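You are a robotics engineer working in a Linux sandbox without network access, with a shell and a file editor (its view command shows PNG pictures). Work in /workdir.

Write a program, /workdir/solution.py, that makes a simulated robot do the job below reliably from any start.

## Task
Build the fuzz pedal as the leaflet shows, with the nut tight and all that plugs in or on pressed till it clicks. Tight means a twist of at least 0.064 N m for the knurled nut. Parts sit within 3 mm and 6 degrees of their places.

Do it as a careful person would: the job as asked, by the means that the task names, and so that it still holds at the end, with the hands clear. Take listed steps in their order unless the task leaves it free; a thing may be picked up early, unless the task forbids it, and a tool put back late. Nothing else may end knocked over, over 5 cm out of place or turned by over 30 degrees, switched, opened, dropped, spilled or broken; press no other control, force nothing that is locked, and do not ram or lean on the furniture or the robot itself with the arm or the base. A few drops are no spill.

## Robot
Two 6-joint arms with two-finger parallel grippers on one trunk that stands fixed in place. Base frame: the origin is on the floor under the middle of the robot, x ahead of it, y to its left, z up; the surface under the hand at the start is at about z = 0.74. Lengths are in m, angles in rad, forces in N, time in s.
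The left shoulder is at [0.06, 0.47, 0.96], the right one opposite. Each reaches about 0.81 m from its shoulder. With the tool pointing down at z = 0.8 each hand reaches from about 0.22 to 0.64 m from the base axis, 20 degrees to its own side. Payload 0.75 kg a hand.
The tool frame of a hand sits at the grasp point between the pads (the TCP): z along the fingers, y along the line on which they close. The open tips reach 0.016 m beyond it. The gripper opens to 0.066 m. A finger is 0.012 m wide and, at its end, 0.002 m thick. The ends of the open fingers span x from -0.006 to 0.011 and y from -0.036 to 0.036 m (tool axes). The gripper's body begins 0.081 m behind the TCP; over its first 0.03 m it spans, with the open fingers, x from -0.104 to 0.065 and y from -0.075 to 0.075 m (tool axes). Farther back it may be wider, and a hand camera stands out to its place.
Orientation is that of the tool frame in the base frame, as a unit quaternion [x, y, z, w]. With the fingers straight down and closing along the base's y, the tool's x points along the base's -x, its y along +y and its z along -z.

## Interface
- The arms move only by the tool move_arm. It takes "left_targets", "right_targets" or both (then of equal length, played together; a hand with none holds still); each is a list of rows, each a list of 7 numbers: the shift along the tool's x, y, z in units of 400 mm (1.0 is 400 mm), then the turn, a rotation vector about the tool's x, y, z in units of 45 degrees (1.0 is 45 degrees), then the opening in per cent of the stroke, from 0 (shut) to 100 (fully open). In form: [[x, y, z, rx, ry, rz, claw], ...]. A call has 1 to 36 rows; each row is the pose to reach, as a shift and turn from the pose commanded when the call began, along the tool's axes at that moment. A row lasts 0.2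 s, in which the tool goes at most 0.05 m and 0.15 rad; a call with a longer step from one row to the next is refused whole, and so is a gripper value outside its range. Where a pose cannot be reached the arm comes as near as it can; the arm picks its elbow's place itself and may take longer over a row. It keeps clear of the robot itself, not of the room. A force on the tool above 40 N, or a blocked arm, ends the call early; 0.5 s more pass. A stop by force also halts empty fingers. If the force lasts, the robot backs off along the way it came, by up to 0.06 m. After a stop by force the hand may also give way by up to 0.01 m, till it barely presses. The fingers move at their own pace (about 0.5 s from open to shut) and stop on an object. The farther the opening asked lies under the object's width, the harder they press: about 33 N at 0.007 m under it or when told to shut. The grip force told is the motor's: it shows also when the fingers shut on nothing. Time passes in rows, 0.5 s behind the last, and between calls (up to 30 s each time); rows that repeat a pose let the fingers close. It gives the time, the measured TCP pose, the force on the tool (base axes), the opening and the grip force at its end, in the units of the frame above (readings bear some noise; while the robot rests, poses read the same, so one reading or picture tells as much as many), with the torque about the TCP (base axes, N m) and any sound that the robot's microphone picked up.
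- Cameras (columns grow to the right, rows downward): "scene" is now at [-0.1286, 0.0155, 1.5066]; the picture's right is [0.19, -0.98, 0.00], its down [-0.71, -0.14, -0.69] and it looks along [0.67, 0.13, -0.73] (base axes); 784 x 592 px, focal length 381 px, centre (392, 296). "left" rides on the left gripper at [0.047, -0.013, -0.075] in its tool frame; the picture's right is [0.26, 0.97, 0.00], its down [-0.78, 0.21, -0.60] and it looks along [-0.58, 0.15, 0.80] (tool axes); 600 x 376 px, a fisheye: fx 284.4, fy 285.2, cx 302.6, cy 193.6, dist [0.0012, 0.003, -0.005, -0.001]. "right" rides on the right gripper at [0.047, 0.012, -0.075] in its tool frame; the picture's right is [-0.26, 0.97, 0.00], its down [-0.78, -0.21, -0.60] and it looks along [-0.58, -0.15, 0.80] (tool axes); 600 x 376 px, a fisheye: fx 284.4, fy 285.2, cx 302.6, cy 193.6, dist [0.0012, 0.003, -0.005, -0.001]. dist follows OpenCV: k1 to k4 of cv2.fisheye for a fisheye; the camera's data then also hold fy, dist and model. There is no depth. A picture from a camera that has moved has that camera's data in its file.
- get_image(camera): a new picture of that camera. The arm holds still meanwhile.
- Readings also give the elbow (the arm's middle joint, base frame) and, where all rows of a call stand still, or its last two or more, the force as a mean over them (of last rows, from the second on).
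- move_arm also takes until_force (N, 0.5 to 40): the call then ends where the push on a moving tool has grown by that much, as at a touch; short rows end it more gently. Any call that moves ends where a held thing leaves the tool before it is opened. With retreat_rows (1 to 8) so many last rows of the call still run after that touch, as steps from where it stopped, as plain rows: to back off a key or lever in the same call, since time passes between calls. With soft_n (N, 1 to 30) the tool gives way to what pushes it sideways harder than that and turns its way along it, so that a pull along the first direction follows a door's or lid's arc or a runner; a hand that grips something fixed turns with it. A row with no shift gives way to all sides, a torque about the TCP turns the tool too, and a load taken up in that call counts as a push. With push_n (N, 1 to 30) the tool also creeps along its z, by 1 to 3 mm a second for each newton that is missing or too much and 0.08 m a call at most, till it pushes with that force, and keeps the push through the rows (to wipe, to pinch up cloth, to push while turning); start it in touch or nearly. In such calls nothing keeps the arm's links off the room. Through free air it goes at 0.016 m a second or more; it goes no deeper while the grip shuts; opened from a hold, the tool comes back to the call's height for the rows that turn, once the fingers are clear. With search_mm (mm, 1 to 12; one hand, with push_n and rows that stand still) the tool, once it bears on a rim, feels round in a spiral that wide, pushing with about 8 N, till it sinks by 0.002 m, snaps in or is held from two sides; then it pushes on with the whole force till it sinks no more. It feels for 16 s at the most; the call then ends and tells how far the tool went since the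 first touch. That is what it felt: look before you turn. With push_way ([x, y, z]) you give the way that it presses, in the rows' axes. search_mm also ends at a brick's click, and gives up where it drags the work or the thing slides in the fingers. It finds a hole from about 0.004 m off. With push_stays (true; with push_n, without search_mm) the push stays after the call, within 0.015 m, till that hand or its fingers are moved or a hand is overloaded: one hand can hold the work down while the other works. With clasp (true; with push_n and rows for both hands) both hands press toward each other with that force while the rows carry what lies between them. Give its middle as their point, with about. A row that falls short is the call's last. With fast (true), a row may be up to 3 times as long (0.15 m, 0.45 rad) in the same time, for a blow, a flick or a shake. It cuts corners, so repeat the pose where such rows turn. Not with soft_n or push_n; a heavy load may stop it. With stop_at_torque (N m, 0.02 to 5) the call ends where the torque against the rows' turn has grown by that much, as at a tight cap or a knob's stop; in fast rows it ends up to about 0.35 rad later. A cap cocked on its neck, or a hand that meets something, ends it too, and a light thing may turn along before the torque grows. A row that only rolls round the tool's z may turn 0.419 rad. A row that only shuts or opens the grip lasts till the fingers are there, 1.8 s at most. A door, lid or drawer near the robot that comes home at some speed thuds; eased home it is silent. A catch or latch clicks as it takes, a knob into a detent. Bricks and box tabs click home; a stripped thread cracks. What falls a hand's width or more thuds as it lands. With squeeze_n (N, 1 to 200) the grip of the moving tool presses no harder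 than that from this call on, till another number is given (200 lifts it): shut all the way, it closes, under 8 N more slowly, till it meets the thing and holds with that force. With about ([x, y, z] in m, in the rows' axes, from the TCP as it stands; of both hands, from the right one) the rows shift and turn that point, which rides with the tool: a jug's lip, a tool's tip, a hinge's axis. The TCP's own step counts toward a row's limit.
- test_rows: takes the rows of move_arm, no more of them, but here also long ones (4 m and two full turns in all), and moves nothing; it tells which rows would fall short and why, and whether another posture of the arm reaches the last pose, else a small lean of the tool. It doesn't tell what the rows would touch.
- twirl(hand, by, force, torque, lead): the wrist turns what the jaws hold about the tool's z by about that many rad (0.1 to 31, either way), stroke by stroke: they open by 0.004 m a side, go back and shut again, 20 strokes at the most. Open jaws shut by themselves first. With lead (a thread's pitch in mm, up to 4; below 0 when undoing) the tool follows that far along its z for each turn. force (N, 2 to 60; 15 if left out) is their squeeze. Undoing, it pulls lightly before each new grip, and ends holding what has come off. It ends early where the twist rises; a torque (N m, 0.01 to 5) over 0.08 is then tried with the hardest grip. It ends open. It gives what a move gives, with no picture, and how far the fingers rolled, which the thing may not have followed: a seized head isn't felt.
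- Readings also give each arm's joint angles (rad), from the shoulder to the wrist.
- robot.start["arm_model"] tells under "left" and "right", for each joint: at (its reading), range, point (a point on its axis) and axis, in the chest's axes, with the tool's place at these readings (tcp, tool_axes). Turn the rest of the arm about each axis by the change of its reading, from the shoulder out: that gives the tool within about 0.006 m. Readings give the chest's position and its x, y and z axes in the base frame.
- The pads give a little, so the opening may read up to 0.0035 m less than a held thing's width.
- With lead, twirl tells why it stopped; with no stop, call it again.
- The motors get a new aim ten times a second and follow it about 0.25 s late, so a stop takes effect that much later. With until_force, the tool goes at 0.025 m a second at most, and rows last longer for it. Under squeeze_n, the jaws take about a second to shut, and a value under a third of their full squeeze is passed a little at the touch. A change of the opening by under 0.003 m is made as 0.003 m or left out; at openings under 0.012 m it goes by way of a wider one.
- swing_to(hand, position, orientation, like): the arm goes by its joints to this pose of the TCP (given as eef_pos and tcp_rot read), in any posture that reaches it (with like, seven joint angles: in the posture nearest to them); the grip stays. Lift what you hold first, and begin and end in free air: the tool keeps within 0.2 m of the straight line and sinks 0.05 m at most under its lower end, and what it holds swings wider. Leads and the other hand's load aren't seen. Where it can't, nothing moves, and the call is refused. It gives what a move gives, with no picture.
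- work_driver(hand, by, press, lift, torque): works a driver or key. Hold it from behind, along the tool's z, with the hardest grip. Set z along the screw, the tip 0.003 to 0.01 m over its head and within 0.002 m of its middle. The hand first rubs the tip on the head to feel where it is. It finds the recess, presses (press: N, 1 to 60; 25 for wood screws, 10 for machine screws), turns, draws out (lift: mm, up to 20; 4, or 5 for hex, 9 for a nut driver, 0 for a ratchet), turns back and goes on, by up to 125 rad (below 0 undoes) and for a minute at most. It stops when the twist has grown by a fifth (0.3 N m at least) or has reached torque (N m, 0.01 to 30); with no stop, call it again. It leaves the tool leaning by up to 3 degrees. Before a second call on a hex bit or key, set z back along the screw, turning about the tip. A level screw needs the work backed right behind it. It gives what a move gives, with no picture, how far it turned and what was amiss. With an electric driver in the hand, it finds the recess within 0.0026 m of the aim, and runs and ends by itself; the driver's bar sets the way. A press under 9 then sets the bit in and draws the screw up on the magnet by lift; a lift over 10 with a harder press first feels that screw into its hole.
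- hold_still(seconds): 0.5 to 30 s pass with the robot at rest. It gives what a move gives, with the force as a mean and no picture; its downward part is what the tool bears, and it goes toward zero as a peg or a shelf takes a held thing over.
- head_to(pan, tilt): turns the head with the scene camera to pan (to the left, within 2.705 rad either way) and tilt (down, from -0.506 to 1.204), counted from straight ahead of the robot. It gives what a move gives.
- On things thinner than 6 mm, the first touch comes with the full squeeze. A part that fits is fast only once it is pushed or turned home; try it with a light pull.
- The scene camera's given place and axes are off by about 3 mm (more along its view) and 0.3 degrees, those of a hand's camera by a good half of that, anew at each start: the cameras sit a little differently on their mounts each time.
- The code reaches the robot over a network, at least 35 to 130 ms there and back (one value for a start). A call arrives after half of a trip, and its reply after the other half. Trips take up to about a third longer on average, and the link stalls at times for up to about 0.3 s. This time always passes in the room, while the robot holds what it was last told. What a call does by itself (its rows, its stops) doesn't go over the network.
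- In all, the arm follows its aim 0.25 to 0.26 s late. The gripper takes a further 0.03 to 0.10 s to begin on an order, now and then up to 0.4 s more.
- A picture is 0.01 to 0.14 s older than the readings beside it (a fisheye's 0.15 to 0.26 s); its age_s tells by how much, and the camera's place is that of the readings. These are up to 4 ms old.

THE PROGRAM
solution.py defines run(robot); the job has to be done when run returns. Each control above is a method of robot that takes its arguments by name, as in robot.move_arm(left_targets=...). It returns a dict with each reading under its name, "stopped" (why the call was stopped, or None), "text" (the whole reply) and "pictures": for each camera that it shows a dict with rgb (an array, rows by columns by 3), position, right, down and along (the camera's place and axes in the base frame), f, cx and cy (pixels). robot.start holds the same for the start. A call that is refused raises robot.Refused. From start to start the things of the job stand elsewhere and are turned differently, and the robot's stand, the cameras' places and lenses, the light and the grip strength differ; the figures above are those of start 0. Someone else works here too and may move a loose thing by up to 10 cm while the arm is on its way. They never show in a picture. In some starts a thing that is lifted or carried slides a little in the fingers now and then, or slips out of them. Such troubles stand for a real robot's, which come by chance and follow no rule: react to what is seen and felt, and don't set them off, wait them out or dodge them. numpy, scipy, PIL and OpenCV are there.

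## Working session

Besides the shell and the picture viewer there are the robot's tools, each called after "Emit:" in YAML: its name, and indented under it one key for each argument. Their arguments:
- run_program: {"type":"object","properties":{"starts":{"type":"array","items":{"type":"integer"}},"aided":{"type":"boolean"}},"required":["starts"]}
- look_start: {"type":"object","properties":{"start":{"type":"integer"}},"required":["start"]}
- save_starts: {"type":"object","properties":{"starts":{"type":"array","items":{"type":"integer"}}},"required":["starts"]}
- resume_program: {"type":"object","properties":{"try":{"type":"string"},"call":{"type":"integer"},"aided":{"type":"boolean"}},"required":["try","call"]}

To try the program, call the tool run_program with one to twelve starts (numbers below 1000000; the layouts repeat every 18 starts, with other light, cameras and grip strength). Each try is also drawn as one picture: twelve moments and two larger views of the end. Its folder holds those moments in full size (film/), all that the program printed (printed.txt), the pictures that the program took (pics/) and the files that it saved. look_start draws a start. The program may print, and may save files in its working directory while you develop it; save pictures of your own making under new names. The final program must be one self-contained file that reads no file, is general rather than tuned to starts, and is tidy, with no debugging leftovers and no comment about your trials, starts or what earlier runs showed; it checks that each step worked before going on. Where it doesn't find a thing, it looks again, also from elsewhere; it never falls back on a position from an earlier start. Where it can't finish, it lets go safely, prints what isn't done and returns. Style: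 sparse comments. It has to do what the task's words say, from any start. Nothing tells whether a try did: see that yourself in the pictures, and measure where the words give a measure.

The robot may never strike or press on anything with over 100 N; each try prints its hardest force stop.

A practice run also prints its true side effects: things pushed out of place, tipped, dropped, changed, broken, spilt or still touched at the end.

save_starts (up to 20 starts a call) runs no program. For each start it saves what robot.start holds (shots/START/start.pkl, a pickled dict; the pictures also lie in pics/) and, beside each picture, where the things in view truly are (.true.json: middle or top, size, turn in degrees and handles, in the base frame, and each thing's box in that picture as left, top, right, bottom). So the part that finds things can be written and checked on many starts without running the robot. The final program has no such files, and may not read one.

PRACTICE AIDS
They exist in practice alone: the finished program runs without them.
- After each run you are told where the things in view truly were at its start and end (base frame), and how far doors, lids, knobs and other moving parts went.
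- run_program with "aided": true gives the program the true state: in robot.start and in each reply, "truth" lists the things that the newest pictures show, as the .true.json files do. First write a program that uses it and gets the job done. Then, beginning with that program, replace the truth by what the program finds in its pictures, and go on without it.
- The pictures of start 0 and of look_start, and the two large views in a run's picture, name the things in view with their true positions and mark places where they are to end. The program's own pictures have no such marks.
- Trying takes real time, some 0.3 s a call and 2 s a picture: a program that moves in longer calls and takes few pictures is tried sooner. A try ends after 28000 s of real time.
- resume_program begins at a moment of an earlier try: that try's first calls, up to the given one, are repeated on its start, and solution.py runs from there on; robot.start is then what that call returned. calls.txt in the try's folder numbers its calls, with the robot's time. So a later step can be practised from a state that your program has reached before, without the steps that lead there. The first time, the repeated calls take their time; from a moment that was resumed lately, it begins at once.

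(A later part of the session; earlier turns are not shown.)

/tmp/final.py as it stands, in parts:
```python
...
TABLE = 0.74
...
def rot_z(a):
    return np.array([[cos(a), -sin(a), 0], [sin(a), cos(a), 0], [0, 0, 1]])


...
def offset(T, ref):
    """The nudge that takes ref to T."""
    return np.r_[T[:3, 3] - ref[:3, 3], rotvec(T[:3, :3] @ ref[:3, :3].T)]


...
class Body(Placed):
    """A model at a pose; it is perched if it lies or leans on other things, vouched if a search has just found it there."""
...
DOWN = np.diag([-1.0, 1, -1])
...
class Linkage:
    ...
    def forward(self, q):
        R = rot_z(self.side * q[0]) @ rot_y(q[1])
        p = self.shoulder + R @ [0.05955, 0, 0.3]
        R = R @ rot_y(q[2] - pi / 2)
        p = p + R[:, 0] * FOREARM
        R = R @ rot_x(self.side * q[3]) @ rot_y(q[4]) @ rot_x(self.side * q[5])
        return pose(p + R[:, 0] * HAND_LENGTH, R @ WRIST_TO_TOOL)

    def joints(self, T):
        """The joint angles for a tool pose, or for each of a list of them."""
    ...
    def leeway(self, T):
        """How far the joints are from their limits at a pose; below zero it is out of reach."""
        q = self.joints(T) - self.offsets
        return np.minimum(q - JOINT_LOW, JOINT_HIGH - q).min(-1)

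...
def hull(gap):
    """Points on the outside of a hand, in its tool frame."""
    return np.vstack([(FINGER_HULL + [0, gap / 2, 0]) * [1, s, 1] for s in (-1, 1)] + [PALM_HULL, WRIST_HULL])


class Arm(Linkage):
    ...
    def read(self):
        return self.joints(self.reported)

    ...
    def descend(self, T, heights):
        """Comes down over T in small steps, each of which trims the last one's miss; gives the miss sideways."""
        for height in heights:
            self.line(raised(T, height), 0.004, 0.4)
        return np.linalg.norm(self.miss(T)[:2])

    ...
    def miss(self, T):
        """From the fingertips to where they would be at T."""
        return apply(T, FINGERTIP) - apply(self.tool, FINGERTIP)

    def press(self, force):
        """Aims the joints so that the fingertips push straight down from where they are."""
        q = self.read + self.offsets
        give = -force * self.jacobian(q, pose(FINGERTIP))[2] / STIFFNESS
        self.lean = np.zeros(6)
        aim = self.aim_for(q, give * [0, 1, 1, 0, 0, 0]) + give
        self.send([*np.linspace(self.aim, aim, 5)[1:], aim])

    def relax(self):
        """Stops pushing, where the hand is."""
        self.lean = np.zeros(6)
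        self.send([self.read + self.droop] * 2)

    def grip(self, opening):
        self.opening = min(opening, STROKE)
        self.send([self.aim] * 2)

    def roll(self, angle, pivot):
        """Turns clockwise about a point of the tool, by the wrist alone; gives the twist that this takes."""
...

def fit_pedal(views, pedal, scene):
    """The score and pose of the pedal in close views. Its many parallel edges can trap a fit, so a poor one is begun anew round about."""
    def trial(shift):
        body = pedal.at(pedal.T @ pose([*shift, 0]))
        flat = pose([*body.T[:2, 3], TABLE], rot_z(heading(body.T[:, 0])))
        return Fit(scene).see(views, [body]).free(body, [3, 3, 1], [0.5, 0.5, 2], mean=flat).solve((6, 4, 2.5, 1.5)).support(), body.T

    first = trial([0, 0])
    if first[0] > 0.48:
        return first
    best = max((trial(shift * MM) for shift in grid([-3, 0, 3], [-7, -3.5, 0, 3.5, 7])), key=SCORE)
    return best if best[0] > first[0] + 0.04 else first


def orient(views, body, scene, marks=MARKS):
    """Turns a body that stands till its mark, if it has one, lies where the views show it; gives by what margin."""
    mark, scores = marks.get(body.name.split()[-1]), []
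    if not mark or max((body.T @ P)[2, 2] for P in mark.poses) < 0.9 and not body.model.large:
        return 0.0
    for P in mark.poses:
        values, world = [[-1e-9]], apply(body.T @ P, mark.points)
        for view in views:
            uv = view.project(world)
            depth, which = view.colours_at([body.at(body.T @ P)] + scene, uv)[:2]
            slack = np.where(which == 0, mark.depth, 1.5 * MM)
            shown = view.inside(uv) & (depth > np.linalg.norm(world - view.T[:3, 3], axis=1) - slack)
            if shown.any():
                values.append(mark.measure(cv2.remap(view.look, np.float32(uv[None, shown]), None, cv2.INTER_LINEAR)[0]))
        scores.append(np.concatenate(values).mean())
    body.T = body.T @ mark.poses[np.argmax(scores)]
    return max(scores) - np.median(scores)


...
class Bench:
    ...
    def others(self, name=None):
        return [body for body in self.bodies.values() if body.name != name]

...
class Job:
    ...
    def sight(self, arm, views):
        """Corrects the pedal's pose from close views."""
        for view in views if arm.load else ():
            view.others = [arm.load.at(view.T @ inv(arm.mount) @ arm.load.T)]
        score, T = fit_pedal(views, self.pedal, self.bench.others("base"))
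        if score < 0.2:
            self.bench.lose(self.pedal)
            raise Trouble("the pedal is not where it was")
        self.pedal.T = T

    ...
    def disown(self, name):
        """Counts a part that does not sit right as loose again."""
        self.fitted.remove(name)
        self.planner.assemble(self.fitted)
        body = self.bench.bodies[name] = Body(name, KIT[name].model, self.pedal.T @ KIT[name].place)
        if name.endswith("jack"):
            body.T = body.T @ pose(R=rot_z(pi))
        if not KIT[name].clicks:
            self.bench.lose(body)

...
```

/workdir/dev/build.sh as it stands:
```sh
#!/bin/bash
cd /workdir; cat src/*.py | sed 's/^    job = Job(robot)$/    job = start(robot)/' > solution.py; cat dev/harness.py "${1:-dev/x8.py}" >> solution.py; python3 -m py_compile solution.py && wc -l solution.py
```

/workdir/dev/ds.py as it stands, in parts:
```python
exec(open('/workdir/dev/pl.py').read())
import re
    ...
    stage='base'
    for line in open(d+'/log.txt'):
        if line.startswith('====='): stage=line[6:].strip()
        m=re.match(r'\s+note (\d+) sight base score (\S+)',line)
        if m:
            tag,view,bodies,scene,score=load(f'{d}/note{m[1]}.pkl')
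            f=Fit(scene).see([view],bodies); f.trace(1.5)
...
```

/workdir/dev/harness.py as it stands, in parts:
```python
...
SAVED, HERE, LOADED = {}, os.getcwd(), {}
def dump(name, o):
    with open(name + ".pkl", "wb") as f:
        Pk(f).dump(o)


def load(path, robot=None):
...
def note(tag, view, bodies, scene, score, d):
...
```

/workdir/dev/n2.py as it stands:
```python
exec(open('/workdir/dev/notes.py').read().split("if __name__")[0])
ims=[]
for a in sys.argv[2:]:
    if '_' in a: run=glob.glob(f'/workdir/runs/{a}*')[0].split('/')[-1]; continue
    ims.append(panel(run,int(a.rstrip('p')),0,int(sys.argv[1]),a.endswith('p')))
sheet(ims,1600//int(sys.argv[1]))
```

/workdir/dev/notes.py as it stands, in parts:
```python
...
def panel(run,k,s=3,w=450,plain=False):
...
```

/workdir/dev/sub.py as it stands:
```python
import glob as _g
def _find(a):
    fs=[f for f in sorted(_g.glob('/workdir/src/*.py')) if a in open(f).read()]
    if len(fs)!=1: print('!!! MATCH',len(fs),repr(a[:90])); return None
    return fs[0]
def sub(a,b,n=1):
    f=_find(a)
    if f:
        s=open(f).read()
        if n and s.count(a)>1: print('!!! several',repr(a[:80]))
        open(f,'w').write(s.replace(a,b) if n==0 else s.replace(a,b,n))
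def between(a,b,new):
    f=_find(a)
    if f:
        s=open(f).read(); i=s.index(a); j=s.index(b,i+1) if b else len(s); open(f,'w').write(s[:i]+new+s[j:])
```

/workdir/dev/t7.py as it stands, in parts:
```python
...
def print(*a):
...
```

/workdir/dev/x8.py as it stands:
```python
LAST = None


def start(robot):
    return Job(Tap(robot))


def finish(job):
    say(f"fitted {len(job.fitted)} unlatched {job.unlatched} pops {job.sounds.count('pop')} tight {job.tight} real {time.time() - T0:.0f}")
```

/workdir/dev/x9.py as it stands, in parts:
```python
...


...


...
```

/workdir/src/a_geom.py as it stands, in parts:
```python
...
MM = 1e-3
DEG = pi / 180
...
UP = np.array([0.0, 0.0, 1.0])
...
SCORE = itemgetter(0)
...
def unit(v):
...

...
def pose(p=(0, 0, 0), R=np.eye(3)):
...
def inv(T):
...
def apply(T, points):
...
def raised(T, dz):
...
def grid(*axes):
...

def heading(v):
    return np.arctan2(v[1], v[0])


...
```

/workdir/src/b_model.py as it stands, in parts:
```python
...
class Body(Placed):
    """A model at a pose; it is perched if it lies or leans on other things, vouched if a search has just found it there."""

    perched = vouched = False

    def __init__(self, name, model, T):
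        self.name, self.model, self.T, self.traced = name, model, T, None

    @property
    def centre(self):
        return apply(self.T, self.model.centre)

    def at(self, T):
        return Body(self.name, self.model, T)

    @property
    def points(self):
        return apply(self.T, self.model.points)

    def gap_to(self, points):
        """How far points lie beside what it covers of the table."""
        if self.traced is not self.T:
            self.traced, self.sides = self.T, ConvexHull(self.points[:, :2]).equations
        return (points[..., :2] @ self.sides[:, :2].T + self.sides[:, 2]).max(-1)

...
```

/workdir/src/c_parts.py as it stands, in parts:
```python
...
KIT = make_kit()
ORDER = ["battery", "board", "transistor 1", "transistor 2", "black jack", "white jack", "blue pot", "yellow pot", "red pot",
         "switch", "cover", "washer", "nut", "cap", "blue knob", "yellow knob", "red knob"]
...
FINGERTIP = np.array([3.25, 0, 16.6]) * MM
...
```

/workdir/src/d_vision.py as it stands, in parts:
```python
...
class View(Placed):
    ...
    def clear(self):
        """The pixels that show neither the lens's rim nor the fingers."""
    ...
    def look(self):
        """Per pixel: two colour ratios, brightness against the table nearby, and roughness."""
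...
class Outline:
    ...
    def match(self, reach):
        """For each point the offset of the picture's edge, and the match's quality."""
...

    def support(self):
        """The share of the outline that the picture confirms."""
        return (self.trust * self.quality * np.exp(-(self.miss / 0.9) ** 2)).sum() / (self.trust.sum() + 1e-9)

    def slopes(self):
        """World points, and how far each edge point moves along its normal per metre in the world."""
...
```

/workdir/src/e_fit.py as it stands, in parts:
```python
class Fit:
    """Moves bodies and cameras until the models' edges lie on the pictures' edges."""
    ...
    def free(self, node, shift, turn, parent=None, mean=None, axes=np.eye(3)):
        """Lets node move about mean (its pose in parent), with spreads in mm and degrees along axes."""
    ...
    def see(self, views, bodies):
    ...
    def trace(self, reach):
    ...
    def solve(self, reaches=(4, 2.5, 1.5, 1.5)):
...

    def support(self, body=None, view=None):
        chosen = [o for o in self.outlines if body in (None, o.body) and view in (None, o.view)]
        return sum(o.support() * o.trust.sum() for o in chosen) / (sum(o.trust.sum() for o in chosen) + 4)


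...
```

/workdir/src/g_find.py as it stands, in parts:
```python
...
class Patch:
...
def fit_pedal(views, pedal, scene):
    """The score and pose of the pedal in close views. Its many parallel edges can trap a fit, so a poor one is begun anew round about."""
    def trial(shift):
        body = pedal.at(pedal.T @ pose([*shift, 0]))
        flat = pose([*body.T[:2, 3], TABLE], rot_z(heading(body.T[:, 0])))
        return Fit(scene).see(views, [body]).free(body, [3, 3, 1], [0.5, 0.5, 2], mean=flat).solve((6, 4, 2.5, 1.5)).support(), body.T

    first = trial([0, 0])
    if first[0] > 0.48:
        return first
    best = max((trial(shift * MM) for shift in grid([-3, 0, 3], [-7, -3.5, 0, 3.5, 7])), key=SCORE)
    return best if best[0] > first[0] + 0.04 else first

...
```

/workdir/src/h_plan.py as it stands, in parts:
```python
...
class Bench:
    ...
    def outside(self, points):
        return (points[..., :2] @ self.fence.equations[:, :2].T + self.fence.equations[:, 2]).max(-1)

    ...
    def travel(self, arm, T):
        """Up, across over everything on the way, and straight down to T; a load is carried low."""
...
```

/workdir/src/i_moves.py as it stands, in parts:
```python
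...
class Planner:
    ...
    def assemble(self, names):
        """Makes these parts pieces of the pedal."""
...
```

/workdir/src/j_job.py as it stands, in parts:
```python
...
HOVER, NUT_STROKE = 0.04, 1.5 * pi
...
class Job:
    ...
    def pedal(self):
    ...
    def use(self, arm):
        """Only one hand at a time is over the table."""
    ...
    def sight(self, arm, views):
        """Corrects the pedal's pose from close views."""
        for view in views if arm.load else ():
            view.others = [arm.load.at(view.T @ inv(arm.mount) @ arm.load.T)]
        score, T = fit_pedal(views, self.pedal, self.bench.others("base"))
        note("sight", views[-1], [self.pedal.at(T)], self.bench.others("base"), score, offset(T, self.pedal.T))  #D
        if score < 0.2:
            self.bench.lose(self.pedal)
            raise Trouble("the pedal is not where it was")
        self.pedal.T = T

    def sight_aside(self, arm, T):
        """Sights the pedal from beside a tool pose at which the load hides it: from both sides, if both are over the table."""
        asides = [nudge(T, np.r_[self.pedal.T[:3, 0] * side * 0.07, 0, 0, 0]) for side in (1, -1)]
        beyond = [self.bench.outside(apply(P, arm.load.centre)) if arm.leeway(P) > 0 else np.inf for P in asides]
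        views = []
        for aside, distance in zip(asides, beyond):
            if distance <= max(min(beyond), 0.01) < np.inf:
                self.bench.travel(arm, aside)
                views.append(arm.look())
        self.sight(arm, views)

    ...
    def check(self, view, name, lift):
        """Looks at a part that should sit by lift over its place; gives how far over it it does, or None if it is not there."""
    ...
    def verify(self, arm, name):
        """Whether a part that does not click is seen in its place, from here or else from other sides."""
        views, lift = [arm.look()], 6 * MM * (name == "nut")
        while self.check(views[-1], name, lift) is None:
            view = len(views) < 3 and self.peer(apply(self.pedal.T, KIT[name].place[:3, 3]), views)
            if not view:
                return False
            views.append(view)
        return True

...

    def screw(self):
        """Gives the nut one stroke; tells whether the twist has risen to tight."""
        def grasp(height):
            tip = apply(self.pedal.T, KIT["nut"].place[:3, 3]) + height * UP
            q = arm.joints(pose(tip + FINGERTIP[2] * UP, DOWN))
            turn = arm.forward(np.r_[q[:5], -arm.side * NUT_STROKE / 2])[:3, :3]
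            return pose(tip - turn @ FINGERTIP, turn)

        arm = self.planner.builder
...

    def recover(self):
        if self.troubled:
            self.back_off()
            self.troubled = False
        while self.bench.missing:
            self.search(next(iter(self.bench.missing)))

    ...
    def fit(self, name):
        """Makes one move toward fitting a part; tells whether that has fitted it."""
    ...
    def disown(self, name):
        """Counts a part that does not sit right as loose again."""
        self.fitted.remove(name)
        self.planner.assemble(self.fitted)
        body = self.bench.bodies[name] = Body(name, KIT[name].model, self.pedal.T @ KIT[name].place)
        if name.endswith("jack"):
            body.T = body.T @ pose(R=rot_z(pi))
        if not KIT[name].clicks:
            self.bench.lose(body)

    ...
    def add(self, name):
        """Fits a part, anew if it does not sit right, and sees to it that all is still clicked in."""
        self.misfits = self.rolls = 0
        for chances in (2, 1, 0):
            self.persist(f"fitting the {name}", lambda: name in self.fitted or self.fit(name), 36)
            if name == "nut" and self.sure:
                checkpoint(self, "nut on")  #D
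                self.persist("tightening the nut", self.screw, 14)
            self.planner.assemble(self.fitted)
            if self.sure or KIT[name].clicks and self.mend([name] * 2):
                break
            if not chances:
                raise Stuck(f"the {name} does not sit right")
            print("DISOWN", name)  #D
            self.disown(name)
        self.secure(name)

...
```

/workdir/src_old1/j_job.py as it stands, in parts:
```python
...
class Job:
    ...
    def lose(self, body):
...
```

View /workdir/pics/m.png

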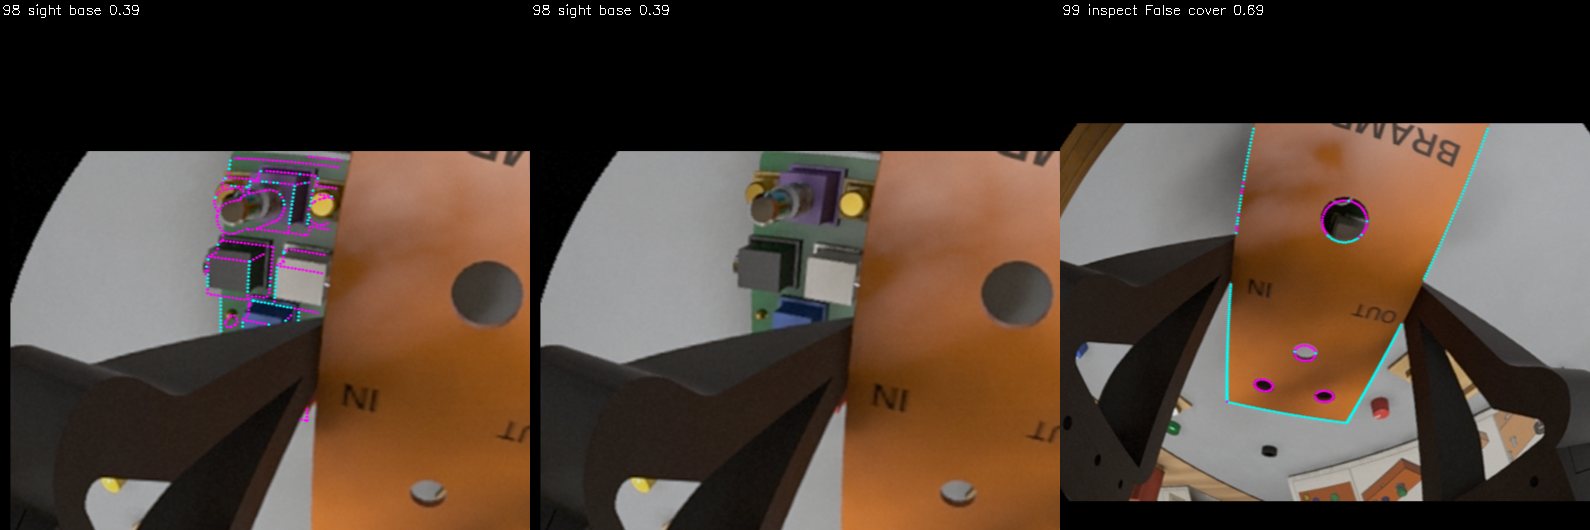

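```bash
cd /workdir && export OMP_NUM_THREADS=1 && grep -n "support(" src/*.py | cut -c1-170; cat > dev/p1.py <<'EOF'
exec(open('/workdir/dev/sub.py').read())
sub('''def heading(v):''','''def beyond(polygon, points):
    """How far points lie outside a level ConvexHull."""
    if points.size > 1e5:
        return np.concatenate([beyond(polygon, half) for half in np.array_split(points, 2)])
    return (points[..., :2] @ polygon.equations[:, :2].T + polygon.equations[:, 2]).max(-1)


def heading(v):''')
sub('''            self.traced, self.sides = self.T, ConvexHull(self.points[:, :2]).equations
        return (points[..., :2] @ self.sides[:, :2].T + self.sides[:, 2]).max(-1)''',
'''            self.traced, self.sides = self.T, ConvexHull(self.points[:, :2]).equations
        return beyond(self.sides, points)''')
sub('''def beyond(polygon, points):
    """How far points lie outside a level ConvexHull."""
    if points.size > 1e5:
        return np.concatenate([beyond(polygon, half) for half in np.array_split(points, 2)])
    return (points[..., :2] @ polygon.equations[:, :2].T + polygon.equations[:, 2]).max(-1)''','''def beyond(sides, points):
    """How far points lie outside the sides of a level convex hull."""
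    if points.size > 1e5:
        return np.concatenate([beyond(sides, half) for half in np.array_split(points, 2)])
    return (points[..., :2] @ sides[:, :2].T + sides[:, 2]).max(-1)''')
sub('''        return (points[..., :2] @ self.fence.equations[:, :2].T + self.fence.equations[:, 2]).max(-1)''','''        return beyond(self.fence.equations, points)''')
sub('''        beyond = [self.bench.outside(apply(P, arm.load.centre)) if arm.leeway(P) > 0 else np.inf for P in asides]
        views = []
        for aside, distance in zip(asides, beyond):
            if distance <= max(min(beyond), 0.01) < np.inf:''','''        overhangs = [self.bench.outside(apply(P, arm.load.centre)) if arm.leeway(P) > 0 else np.inf for P in asides]
        views = []
        for aside, overhang in zip(asides, overhangs):
            if overhang <= max(min(overhangs), 0.01) < np.inf:''')
sub('''    def support(self):
        """The share of the outline that the picture confirms."""
        return (self.trust * self.quality * np.exp(-(self.miss / 0.9) ** 2)).sum() / (self.trust.sum() + 1e-9)
''','''    @property
    def confirmed(self):
        return self.quality * np.exp(-(self.miss / 0.9) ** 2)
''')
sub('''    def support(self, body=None, view=None):
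        chosen = [o for o in self.outlines if body in (None, o.body) and view in (None, o.view)]
        return sum(o.support() * o.trust.sum() for o in chosen) / (sum(o.trust.sum() for o in chosen) + 4)
''','''    def support(self, weights=lambda outline: outline.trust):
        """The share of the outlines that the pictures confirm."""
        return sum(o.confirmed @ weights(o) for o in self.outlines) / (sum(weights(o).sum(0) for o in self.outlines) + 4)

    def least_support(self):
        """The support for the edges along the body or for those across it, whichever is less."""
        return np.min(self.support(lambda o: o.trust[:, None] * unit(o.slopes()[1] @ o.body.T[:3, :2]) ** 2))
''')
sub('''        return Fit(scene).see(views, [body]).free(body, [3, 3, 1], [0.5, 0.5, 2], mean=flat).solve((6, 4, 2.5, 1.5)).support(), body.T

    first = trial([0, 0])
    if first[0] > 0.48:
        return first
    best = max((trial(shift * MM) for shift in grid([-3, 0, 3], [-7, -3.5, 0, 3.5, 7])), key=SCORE)
''','''        fit = Fit(scene).see(views, [body]).free(body, [3, 3, 1], [0.5, 0.5, 2], mean=flat)
        return fit.solve((6, 4, 2.5, 1.5)).least_support(), body.T

    first = trial([0, 0])
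    if first[0] > 0.44:
        return first
    best = max((trial(shift * MM) for shift in grid([-3, 0, 3], np.arange(-12, 13, 3))), key=SCORE)
''')
EOF
python3 dev/p1.py; python3 dev/mem.py 064_start126
cat > dev/ds2.py <<'EOF'
exec(open('/workdir/dev/pl.py').read())
import re
rng=np.random.default_rng(int(sys.argv[1][-5])); rows=[]
for d in sys.argv[2:]:
    stage='base'
    for line in open(d+'/log.txt'):
        if line.startswith('====='): stage=line[6:].strip()
        m=re.match(r'\s+note (\d+) sight base score (\S+)',line)
        if m and rng.random()<(0.06 if ORDER.index(stage)<10 else 0.12):
            tag,view,bodies,scene,score=load(f'{d}/note{m[1]}.pkl'); b=bodies[0]; res=[]
            for lo,hi in ((0,1),(3,13),(18,40)):
                s=np.array([rng.normal(0,1.5),rng.uniform(lo,hi)*rng.choice([-1,1]),0])*MM
                t=time.process_time(); sc,T=fit_pedal([view],b.at(b.T@pose(s)),scene)
                res+=[sc,np.linalg.norm(T[:2,3]-b.T[:2,3])*1e3,time.process_time()-t]
            rows.append((os.path.basename(d),int(m[1]),stage,*res))
    LOADED.clear(); SAVED.clear()
pickle.dump(rows,open(sys.argv[1],'wb'))
EOF
time (timeout 500 python3 dev/ds2.py cache/dt1.pkl runs/064_start1{27,28,29,31,32,33,34,35,36,37} & timeout 500 python3 dev/ds2.py cache/dt2.pkl runs/061_start8* runs/062_start12[0-3]; wait)
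python3 - <<'EOF'
import pickle,numpy as np
np.set_printoptions(precision=2,suppress=True,linewidth=200)
R=pickle.load(open('/workdir/cache/dt1.pkl','rb'))+pickle.load(open('/workdir/cache/dt2.pkl','rb'))
a=np.array([r[3:] for r in R]); print(len(a))
for k in range(3):
    s,e,t=a[:,3*k:3*k+3].T; ok=e<1.2
    print('case',k,'ok',ok.sum(),'scores ok',np.percentile(s[ok],[0,5,50]) if ok.any() else '','wrong',np.sort(s[~ok])[::-1][:25],'time',np.percentile(t,[50,100]))
    if k<2: print([(r[0][-3:],r[1],r[2],round(float(r[3+3*k]),2),round(float(r[4+3*k]),1)) for r,o in zip(R,ok) if not o])
print([(r[2],round(float(r[9]),2),round(float(r[10]))) for r in R if r[9]>0.25 and r[10]>1.2])
EOF
```

```text
src/d_vision.py:188:    def support(self):
src/e_fit.py:80:    def support(self, body=None, view=None):
src/e_fit.py:82:        return sum(o.support() * o.trust.sum() for o in chosen) / (sum(o.trust.sum() for o in chosen) + 4)
src/g_find.py:102:    return fit.support()
src/g_find.py:110:        return Fit(scene).see(views, [body]).free(body, [3, 3, 1], [0.5, 0.5, 2], mean=flat).solve((6, 4, 2.5, 1.5)).support(), body.T
src/j_job.py:176:            return max(fit.support() - 0.1, (fit.support() + likeness([view], body, key, scene)) / 2), inv(tool) @ body.T
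src/j_job.py:450:        note("check", view, [body], scene, fit.support(), off)  #D
src/j_job.py:451:        return off[2] if fit.support() > 0.2 else None
import rss/peak (86, 86) cpu 0.4
loaded rss/peak (106, 105) cpu 0.2
find_kit rss/peak (222, 222) cpu 33.1
freed rss/peak (209, 222) cpu 0.0
workplace rss/peak (210, 308) cpu 2.9
True base
89
case 0 ok 88 scores ok [0.31 0.41 0.56] wrong [0.46] time [0.18 6.27]
[('t86', 123, 'cover', 0.46, 1.2)]
case 1 ok 89 scores ok [0.31 0.44 0.56] wrong [] time [4.83 9.91]
[]
case 2 ok 0 scores ok  wrong [0.23 0.22 0.22 0.21 0.19 0.19 0.18 0.18 0.17 0.17 0.17 0.16 0.16 0.16 0.16 0.16 0.15 0.15 0.15 0.15 0.14 0.14 0.14 0.14 0.14] time [ 4.73 11.29]
[]
real	7m59.296s
user	15m7.951s
sys	0m19.671s
```

```bash
cd /workdir && export OMP_NUM_THREADS=1 && cat > dev/p1.py <<'EOF'
exec(open('/workdir/dev/sub.py').read())
sub('''    if first[0] > 0.44:''','''    if first[0] > 0.42:''')
sub('''        if score < 0.2:
            self.bench.lose(self.pedal)''','''        if score < (0.17 if self.pedal.vouched else 0.25):
            self.bench.lose(self.pedal)''')
sub('''        self.misfits = self.rolls = 0
        for chances''','''        self.misfits, self.rolls, self.pedal.vouched = 0, 0, False
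        for chances''')
sub('''        views, lift = [arm.look()], 6 * MM * (name == "nut")''','''        views, lift = [arm.look()], self.thread_left * (name == "nut")''')
sub('''    @property
    def undone(self):''','''    @property
    def thread_left(self):
        """How far the nut should still be over its place."""
        return max(6 * MM - self.turned / (2 * pi) * 0.9 * MM, 0)

    @property
    def undone(self):''')
between('''    def screw(self):''','''    def recover(self):''','''    def twist(self, arm, pivot):
        """Turns the gripped nut by one stroke, in ever smaller steps as the twist rises, till it is tight."""
        angle, rises = 0.0, [0.0]
        while angle < NUT_STROKE - 0.05 and not self.tight:
            step = 1 if rises[-1] > 0.075 else 3 if rises[-1] > 0.045 else 7 if self.turned > 10 * pi else 70
            step = min(step * DEG, NUT_STROKE - angle)
            twist = arm.roll(step, pivot)
            angle, self.turned = angle + step, self.turned + step
            rises.append(twist - np.median(self.twists[:24] + [twist]))
            self.twists.append(twist)
            self.tight = any(len(rises) > n and np.mean(rises[-n:]) > least and min(rises[-n:]) > 0.04
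                             for n, least in ((4, 0.095), (14, 0.075)))
        print("   twists", np.array(self.twists[-len(rises) + 1:]), arm.gap)  #D

    def screw(self):
        """Takes the nut and turns it on; tells whether it is tight, or else found to be off its thread."""
        def grasp(height):
            tip = apply(self.pedal.T, KIT["nut"].place[:3, 3]) + height * UP
            q = arm.joints(pose(tip + FINGERTIP[2] * UP, DOWN))
            turn = arm.forward(np.r_[q[:5], -arm.side * NUT_STROKE / 2])[:3, :3]
            return pose(tip - turn @ FINGERTIP, turn)

        arm = self.planner.builder
        self.use(arm)
        arm.opening = 0.031
        self.bench.travel(arm, grasp(0.032))
        height = self.check(arm.look(), "nut", self.thread_left) or self.thread_left
        T = grasp(np.clip(height, 0, 6 * MM) + 2.5 * MM)
        arm.line(raised(T, 0.017))
        arm.descend(T, np.array([12, 8, 5, 2, 0]) * MM)
        arm.grip(0)
        print("NUT", round(self.turned / 2 / pi, 2), round(height * 1e3, 1), "gap", arm.gap, -arm.miss(T) * 1e3)  #D
        gripped, pivot = abs(arm.gap - 0.0195) < 2.5 * MM, apply(inv(arm.tool) @ T, FINGERTIP) * [1, 0, 1]
        try:
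            if gripped:
                arm.press(7)
                self.twist(arm, pivot)
        finally:
            arm.relax()
            arm.grip(0.031)
        arm.line(raised(arm.tool, 0.025), learn=0)
        self.sure = gripped or self.verify(arm, "nut")
        return self.tight or not self.sure

''')
sub('''        self.fitted.remove(name)
        self.planner.assemble(self.fitted)
''','''        self.fitted.remove(name)
        self.planner.assemble(self.fitted)
        self.turned, self.twists = 0.0, []
''')
EOF
cat dev/sub.py; python3 dev/p1.py && sed -n '/def screw/,/def persist/p' src/j_job.py | tail -15
for n in washer cover; do echo $n; grep -h "check $n" runs/06[124]_*/log.txt | sed 's/\[ */[/g' | awk '{print $6, $8,$9,$10}' | tr -d '[]' | sort -k4 -n | awk '{printf "%s/%s  ", $1,$4}'; echo; done
```

```text
import glob as _g
def _find(a):
    fs=[f for f in sorted(_g.glob('/workdir/src/*.py')) if a in open(f).read()]
    if len(fs)!=1: print('!!! MATCH',len(fs),repr(a[:90])); return None
    return fs[0]
def sub(a,b,n=1):
    f=_find(a)
    if f:
        s=open(f).read()
        if n and s.count(a)>1: print('!!! several',repr(a[:80]))
        open(f,'w').write(s.replace(a,b) if n==0 else s.replace(a,b,n))
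def between(a,b,new):
    f=_find(a)
    if f:
        s=open(f).read(); i=s.index(a); j=s.index(b,i+1) if b else len(s); open(f,'w').write(s[:i]+new+s[j:])
        finally:
            arm.relax()
            arm.grip(0.031)
        arm.line(raised(arm.tool, 0.025), learn=0)
        self.sure = gripped or self.verify(arm, "nut")
        return self.tight or not self.sure

    def recover(self):
        if self.troubled:
            self.back_off()
            self.troubled = False
        while self.bench.missing:
            self.search(next(iter(self.bench.missing)))

    def persist(self, what, step, tries=12):
washer
0.74/-0.52  0.74/-0.35  0.74/-0.28  0.80/-0.15  0.75/0.08  0.72/0.23  0.74/0.25  0.73/0.36  0.75/0.44  0.78/0.44  0.78/0.55  0.68/0.56  0.73/0.58  0.69/0.65  0.75/0.7  0.69/0.76  0.76/0.76  0.67/0.86  0.70/0.92  0.70/0.96  0.57/0.98  0.70/0.98  0.67/0.99  0.77/0.99  0.77/1.01  0.64/1.16  0.75/1.16  0.73/1.35  0.71/1.37  0.66/1.53  0.75/1.64  0.55/1.67  0.60/1.77  0.71/1.78  0.53/3.91  
cover
0.73/-0.99  0.74/-0.67  0.66/-0.59  0.70/-0.38  0.68/-0.37  0.74/-0.14  0.77/-0.06  0.80/-0.01  0.65/0.03  0.71/0.07  0.74/0.07  0.72/0.11  0.74/0.16  0.70/0.22  0.72/0.32  0.60/0.36  0.71/0.4  0.72/0.4  0.71/0.42  0.73/0.45  0.72/0.46  0.75/0.52  0.73/0.53  0.74/0.56  0.70/0.58  0.80/0.62  0.75/0.77  0.74/0.78  0.79/0.83  0.76/0.9  0.71/0.91  0.69/0.93  0.72/1.03  0.64/1.1  0.55/1.52  
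```

```bash
cd /workdir && export OMP_NUM_THREADS=1 && cat > dev/ds3.py <<'EOF'
exec(open('/workdir/dev/pl.py').read())
import re
rows=[]
for d in sys.argv[2:]:
    for line in open(d+'/log.txt'):
        m=re.match(r'\s+note (\d+) (locate|inspect \w+|check) (cover|board|base|battery) score (\S+)',line)
        if m:
            tag,view,bodies,scene,score=load(f'{d}/note{m[1]}.pkl')
            f=Fit(scene).see([view],bodies); f.trace(1.5)
            rows.append((os.path.basename(d),int(m[1]),m[2].split()[0]+' '+m[3],score,f.support(),f.least_support()))
    LOADED.clear(); SAVED.clear()
pickle.dump(rows,open(sys.argv[1],'wb'))
EOF
(python3 dev/ds3.py cache/ds1.pkl runs/064_* runs/062_* & python3 dev/ds3.py cache/ds2.pkl runs/061_* runs/059_*; wait)
python3 - <<'EOF'
import pickle,numpy as np
R=pickle.load(open('/workdir/cache/ds1.pkl','rb'))+pickle.load(open('/workdir/cache/ds2.pkl','rb'))
for st in dict.fromkeys(r[2] for r in R):
    a=np.array([r[3:] for r in R if r[2]==st])
    print(f'{st:16s}',len(a),'score',np.percentile(a[:,0],[0,5,50]).round(2),'sup',np.percentile(a[:,1],[0,5,50]).round(2),'least',np.percentile(a[:,2],[0,2,5,50]).round(2))
print([ (r[0][:3]+r[0][9:],r[1],r[2],round(float(r[3]),2),round(float(r[4]),2),round(float(r[5]),2)) for r in R if r[5]<0.25])
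EOF
```

```text
locate battery   76 score [0.01 0.49 0.68] sup [0.01 0.49 0.68] least [0.   0.04 0.4  0.63]
inspect battery  226 score [0.33 0.41 0.53] sup [0.32 0.51 0.63] least [0.13 0.35 0.4  0.57]
locate board     54 score [0.56 0.59 0.67] sup [0.54 0.59 0.66] least [0.52 0.55 0.56 0.64]
inspect board    258 score [0.46 0.51 0.65] sup [0.54 0.55 0.65] least [0.49 0.5  0.53 0.61]
locate cover     61 score [0.48 0.55 0.69] sup [0.48 0.54 0.63] least [0.15 0.32 0.37 0.49]
inspect cover    246 score [0.25 0.35 0.69] sup [0.19 0.35 0.62] least [0.02 0.08 0.14 0.48]
check cover      46 score [0.55 0.64 0.73] sup [0.55 0.64 0.73] least [0.04 0.23 0.33 0.63]
locate base      50 score [0.02 0.07 0.74] sup [0.02 0.07 0.74] least [0.01 0.01 0.02 0.68]
inspect base     83 score [0.52 0.54 0.61] sup [0.58 0.61 0.69] least [0.51 0.52 0.54 0.63]
[('064127', 6, 'locate battery', 0.11, 0.11, 0.04), ('064132', 118, 'inspect cover', 0.5, 0.42, 0.04), ('064132', 119, 'inspect cover', 0.44, 0.42, 0.06), ('064133', 140, 'inspect cover', 0.25, 0.35, 0.14), ('064133', 141, 'inspect cover', 0.29, 0.39, 0.11), ('064135', 6, 'locate battery', 0.01, 0.01, 0.0), ('064135', 117, 'inspect cover', 0.42, 0.45, 0.23), ('064135', 118, 'inspect cover', 0.5, 0.49, 0.13), ('064137', 0, 'locate base', 0.02, 0.02, 0.01), ('064137', 121, 'inspect cover', 0.37, 0.46, 0.24), ('064137', 125, 'inspect cover', 0.4, 0.34, 0.19), ('064137', 126, 'inspect cover', 0.34, 0.35, 0.12), ('064137', 128, 'inspect cover', 0.36, 0.31, 0.14), ('064137', 129, 'inspect cover', 0.35, 0.34, 0.13), ('064137', 130, 'check cover', 0.65, 0.65, 0.04), ('062119', 142, 'inspect cover', 0.34, 0.31, 0.16), ('06297', 2, 'locate base', 0.07, 0.07, 0.02), ('06299', 120, 'inspect cover', 0.49, 0.47, 0.17), ('06186', 124, 'inspect cover', 0.3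, 0.34, 0.07), ('06186', 125, 'inspect cover', 0.3, 0.4, 0.1), ('06189', 3, 'locate base', 0.07, 0.07, 0.03), ('06194', 0, 'locate base', 0.15, 0.15, 0.02), ('06195', 124, 'locate cover', 0.69, 0.53, 0.15), ('06195', 126, 'inspect cover', 0.49, 0.24, 0.16), ('05976', 0, 'locate base', 0.02, 0.02, 0.01), ('05977', 3, 'locate battery', 0.05, 0.05, 0.04), ('05978', 137, 'inspect cover', 0.39, 0.21, 0.02), ('05978', 140, 'inspect cover', 0.34, 0.19, 0.04), ('05979', 139, 'inspect cover', 0.35, 0.3, 0.08), ('05981', 112, 'inspect cover', 0.4, 0.42, 0.12), ('05981', 113, 'inspect cover', 0.5, 0.48, 0.12), ('05983', 12, 'inspect battery', 0.36, 0.32, 0.13), ('05983', 14, 'inspect battery', 0.36, 0.32, 0.14), ('05983', 135, 'inspect cover', 0.35, 0.3, 0.16)]
```

```bash
cd /workdir && export OMP_NUM_THREADS=1 && python3 dev/n2.py 400 064_start132 118 064_start133 141 064_start135 118 064_start137 129 130 061_start86 124 061_start95 124 126; awk '/===== cover/,/===== washer/' runs/064_start137/log.txt | grep -v "unmoved\|straddle" | cut -c1-140 | head -70
```

```text
===== cover
  note 119 locate cover score 0.55 d [-1.    0.36 -0.01] [-0.05  0.19  0.09]
take right cover miss [-2.67 -0.45  0.35] tilt 21
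gap 0.0595 0.06 24.2 miss [-2.67 -0.45  0.35]
  note 120 inspect True cover score 0.50 d [ 0.57 -0.3   0.69] [ 0.06 -0.22  0.07]
  note 121 inspect True cover score 0.37 d [-0.03  0.04 -0.12] [-0.11 -0.16 -0.03]
put [-1.59  1.9   0.6 ] [-0.9 -1.8  0.6] tilt 21
let go 0.0659 0.0
  note 122 locate cover score 0.73 d [ 0.76  1.57 -1.2 ] [ 0.18 -0.51  0.06]
take left cover miss [-0.51  0.92 -0.89] tilt 15
gap 0.0595 0.06 24.0 miss [-0.51  0.92 -0.89]
  note 123 inspect True cover score 0.75 d [-0.05  0.25  0.32] [-0.33  0.23  0.27]
  note 124 sight base score 0.59 d [ 0.55 -2.76  0.62] [-1.18  0.08 -0.55]
  note 125 inspect True cover score 0.40 d [ 0.15 -0.06 -0.04] [-0.13  0.02  0.27]
      load on pedal [ 3.63 -2.18 61.33  0.47 -0.51  0.08]
  note 126 inspect True cover score 0.34 d [ 0.11 -0.11 -0.03] [0.07 0.14 0.18]
      load on pedal [-3.32 -1.73 42.48 -0.66  0.15 -0.1 ]
ABOVE [-0.49 -0.18 28.25]
ENTER 21.5 [ 1.24 -1.37 26.15] [-0.8  0.6  6.8]
  note 127 sight base score 0.60 d [-0.16  0.25  0.51] [ 0.08  0.05 -0.02]
  note 128 inspect True cover score 0.36 d [ 0.17 -0.12 -0.01] [0.11 0.04 0.17]
      load on pedal [ 1.37 -3.37 61.28 -0.05 -0.22  0.18]
  note 129 inspect True cover score 0.35 d [ 0.16 -0.09  0.01] [-0.08  0.03  0.25]
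      load on pedal [-2.39 -0.3  43.67 -0.59  0.72  0.02]
ABOVE [-0.74  0.01 26.08]
ENTER 21.5 [ 1.14 -0.22 23.38] [-3.6  3.3 -0.3]
ENTER 17.0 [ 0.65 -0.06 17.77] [ 1.6 -1.1  0.7]
ENTER 12.5 [-0.53 -0.65 13.52] [-2.6  4.5  0. ]
ENTER 8.0 [-0.12  0.9   8.3 ] [-0.8  0.5 -0.4]
ENTER 3.5 [ 0.95 -0.56  4.02] [-4.   4.5  0. ]
ENTER -1.0 [0.44 0.25 0.1 ] [ 1.8 -0.6  4.2]
let go 0.0659 0.0
  note 130 check cover score 0.65 d [-0.39  0.83  0.03] [ 1.27 -0.44 -0.01]
== checkpoint 559 cover t=1029.0 real=1037
===== washer
```

View /workdir/pics/m.png

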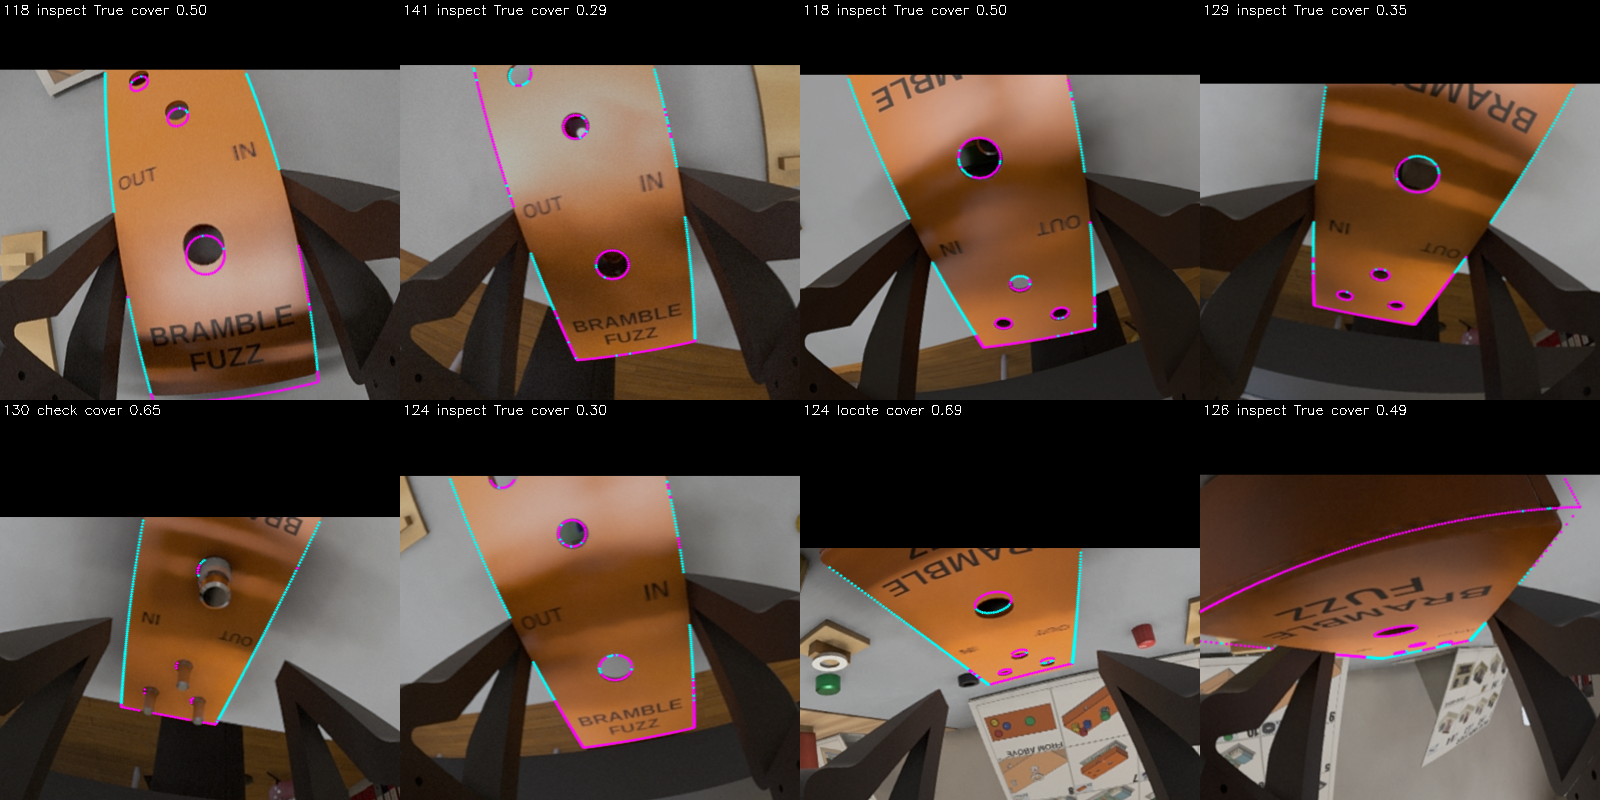

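```bash
cd /workdir && export OMP_NUM_THREADS=1 && cat > dev/p1.py <<'EOF'
exec(open('/workdir/dev/sub.py').read())
between('''def fit_pedal(views, pedal, scene):''','''def orient(''','''def fit_pedal(views, pedal, scene):
    """The fit and pose of the pedal in close views. Its parallel edges can trap a fit, so a poor one is begun anew round about."""
    def trial(shift):
        body = pedal.at(pedal.T @ pose([*shift, 0]))
        flat = pose([*body.T[:2, 3], TABLE], rot_z(heading(body.T[:, 0])))
        fit = Fit(scene).see(views, [body]).free(body, [3, 3, 1], [0.5, 0.5, 2], mean=flat).solve((6, 4, 2.5, 1.5))
        return fit.least_support(), fit, body.T

    first = best = trial([0, 0])
    if first[0] < 0.42:
        best = max((trial(shift * MM) for shift in grid([-3, 0, 3], np.arange(-12, 13, 3))), key=SCORE)
    return (best if best[0] > max(first[0] + 0.04, 0.26) else first)[1:]


''')
between('''        score, T = fit_pedal(views, self.pedal''','''            self.bench.lose(self.pedal)''','''        fit, T = fit_pedal(views, self.pedal, self.bench.others("base"))
        note("sight", views[-1], [self.pedal.at(T)], self.bench.others("base"), fit.least_support(), offset(T, self.pedal.T))  #D
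        if fit.support() < 0.2 or fit.least_support() < 0.25 and not self.pedal.vouched:
''')
sub('''        self.turned, self.twists = 0.0, []
        body = self.bench.bodies[name] = Body(name, KIT[name].model, self.pedal.T @ KIT[name].place)
''','''        body = self.bench.bodies[name] = Body(name, KIT[name].model, self.pedal.T @ KIT[name].place)
        if name == "nut":
            self.turned, self.twists = 0.0, []
''')
EOF
python3 dev/p1.py; sed -i 's/real {time.time() - T0:.0f}")/real {time.time() - T0:.0f} cpu {time.process_time():.0f} mem {__import__("resource").getrusage(0).ru_maxrss \/\/ 1024}")/' dev/x8.py; sed -i 's/{__import__("resource")/{__import__('"'"'resource'"'"')/' dev/x8.py; tail -2 dev/x8.py; dev/build.sh; python3 dev/final.py /tmp/f.py; cat dev/rs.sh; df -h /workdir | tail -1; grep checkpoint runs/064_start130/log.txt | tail -4; grep -n "\[63[0-9]\|\[65" runs/064_start130/log.txt
```

```text
def finish(job):
    say(f"fitted {len(job.fitted)} unlatched {job.unlatched} pops {job.sounds.count('pop')} tight {job.tight} real {time.time() - T0:.0f} cpu {time.process_time():.0f} mem {__import__('resource').getrusage(0).ru_maxrss // 1024}")
2671 solution.py
undefined set()
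2499 lines; longest 144 ; prints [2375, 2452, 2497]
#!/bin/bash
# rs.sh RUNDIRPREFIX CALL [LASTPART]
cd /workdir; R=$(ls -d runs/$1*); (cat dev/x8.py; cat <<EOT
LAST='$3'
def start(robot):
    job=resume(robot,'/workdir/$R/ck$2.pkl'); job.planner.parts.update({k:v for k,v in KIT.items() if k!='base'})
    for b in job.bench.others('base'):
        if b.name in KIT: b.model=KIT[b.name].model
    return job
EOT
) > dev/x9.py; dev/build.sh dev/x9.py
/dev/vda        252G   21G   62G  25% /
== checkpoint 535 switch t=999.0 real=1091
== checkpoint 591 cover t=1082.2 real=1151
== checkpoint 713 washer t=1286.3 real=1289
== checkpoint 797 nut on t=1464.7 real=1462
488:   [634 move_arm] heard: pop
501:   [654 move_arm] heard: snap
```

```bash
cd /workdir && dev/rs.sh 064_start130 591
```

```text
2677 solution.py
```

Emit:
resume_program:
  try: "runs/064_start130"
  call: 591

```text
start 130: the program ran to its end; ended at 1701 s after 399 calls; force stops 0; side effects: none; picture: runs/065_start130/film.png
truly, at the start (base frame, m): pedal base middle [0.444, -0.066, 0.75], turned -94.0 degrees; pedal cover middle [0.417, -0.171, 0.755], turned -89.0 degrees; switch washer middle [0.54, -0.268, 0.754], turned -100.0 degrees; circuit board middle [0.462, 0.056, 0.756], turned -85.0 degrees; pedal battery middle [0.605, -0.071, 0.748], turned 92.0 degrees; transistor middle [0.472, -0.006, 0.745], turned -82.0 degrees; transistor middle [0.592, 0.132, 0.745], turned -162.0 degrees; white jack socket middle [0.267, 0.071, 0.747], turned -168.0 degrees; black jack socket middle [0.459, 0.243, 0.747], turned 159.0 degrees; red potentiometer middle [0.297, -0.09, 0.748], turned 66.0 degrees; yellow potentiometer middle [0.493, 0.128, 0.748], turned -91.0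 degrees; blue potentiometer middle [0.352, 0.189, 0.748], turned 126.0 degrees; foot switch middle [0.599, -0.142, 0.748], turned 2.0 degrees; knurled nut middle [0.296, -0.203, 0.744], turned 69.0 degrees; red knob middle [0.385, -0.284, 0.748], turned -82.0 degrees; yellow knob middle [0.433, -0.271, 0.748], turned -145.0 degrees
truly, at the end (base frame, m): pedal base middle [0.344, -0.018, 0.75], turned -150.0 degrees; pedal cover middle [0.344, -0.018, 0.76], turned -150.0 degrees; switch washer middle [0.333, 0.002, 0.776], turned 60.0 degrees; circuit board middle [0.352, -0.031, 0.757], turned -150.0 degrees; transistor middle [0.349, 0.01, 0.763], turned -151.0 degrees; transistor middle [0.317, -0.008, 0.763], turned -150.0 degrees; white jack socket middle [0.361, -0.015, 0.764], turned -151.0 degrees; red potentiometer middle [0.383, -0.058, 0.773], turned 120.0 degrees; yellow potentiometer middle [0.36, -0.071, 0.773], turned -149.0 degrees; blue potentiometer middle [0.359, -0.044, 0.773], turned -61.0 degrees; knurled nut middle [0.333, 0.001, 0.782], turned 131.0 degrees; red knob middle [0.383, -0.058, 0.785], turned -151.0 degrees; yellow knob middle [0.36, -0.071, 0.785], turned -150.0 degrees; blue knob middle [0.359, -0.044, 0.785], turned -150.0 degrees; switch topper middle [0.333, 0.001, 0.797], turned 14.0 degrees; thumb nut middle [0.424, 0.552, 0.906], turned -90.0 degrees
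fitted 17 unlatched 0 pops 3 tight True real 1026 cpu 41 mem 212
```

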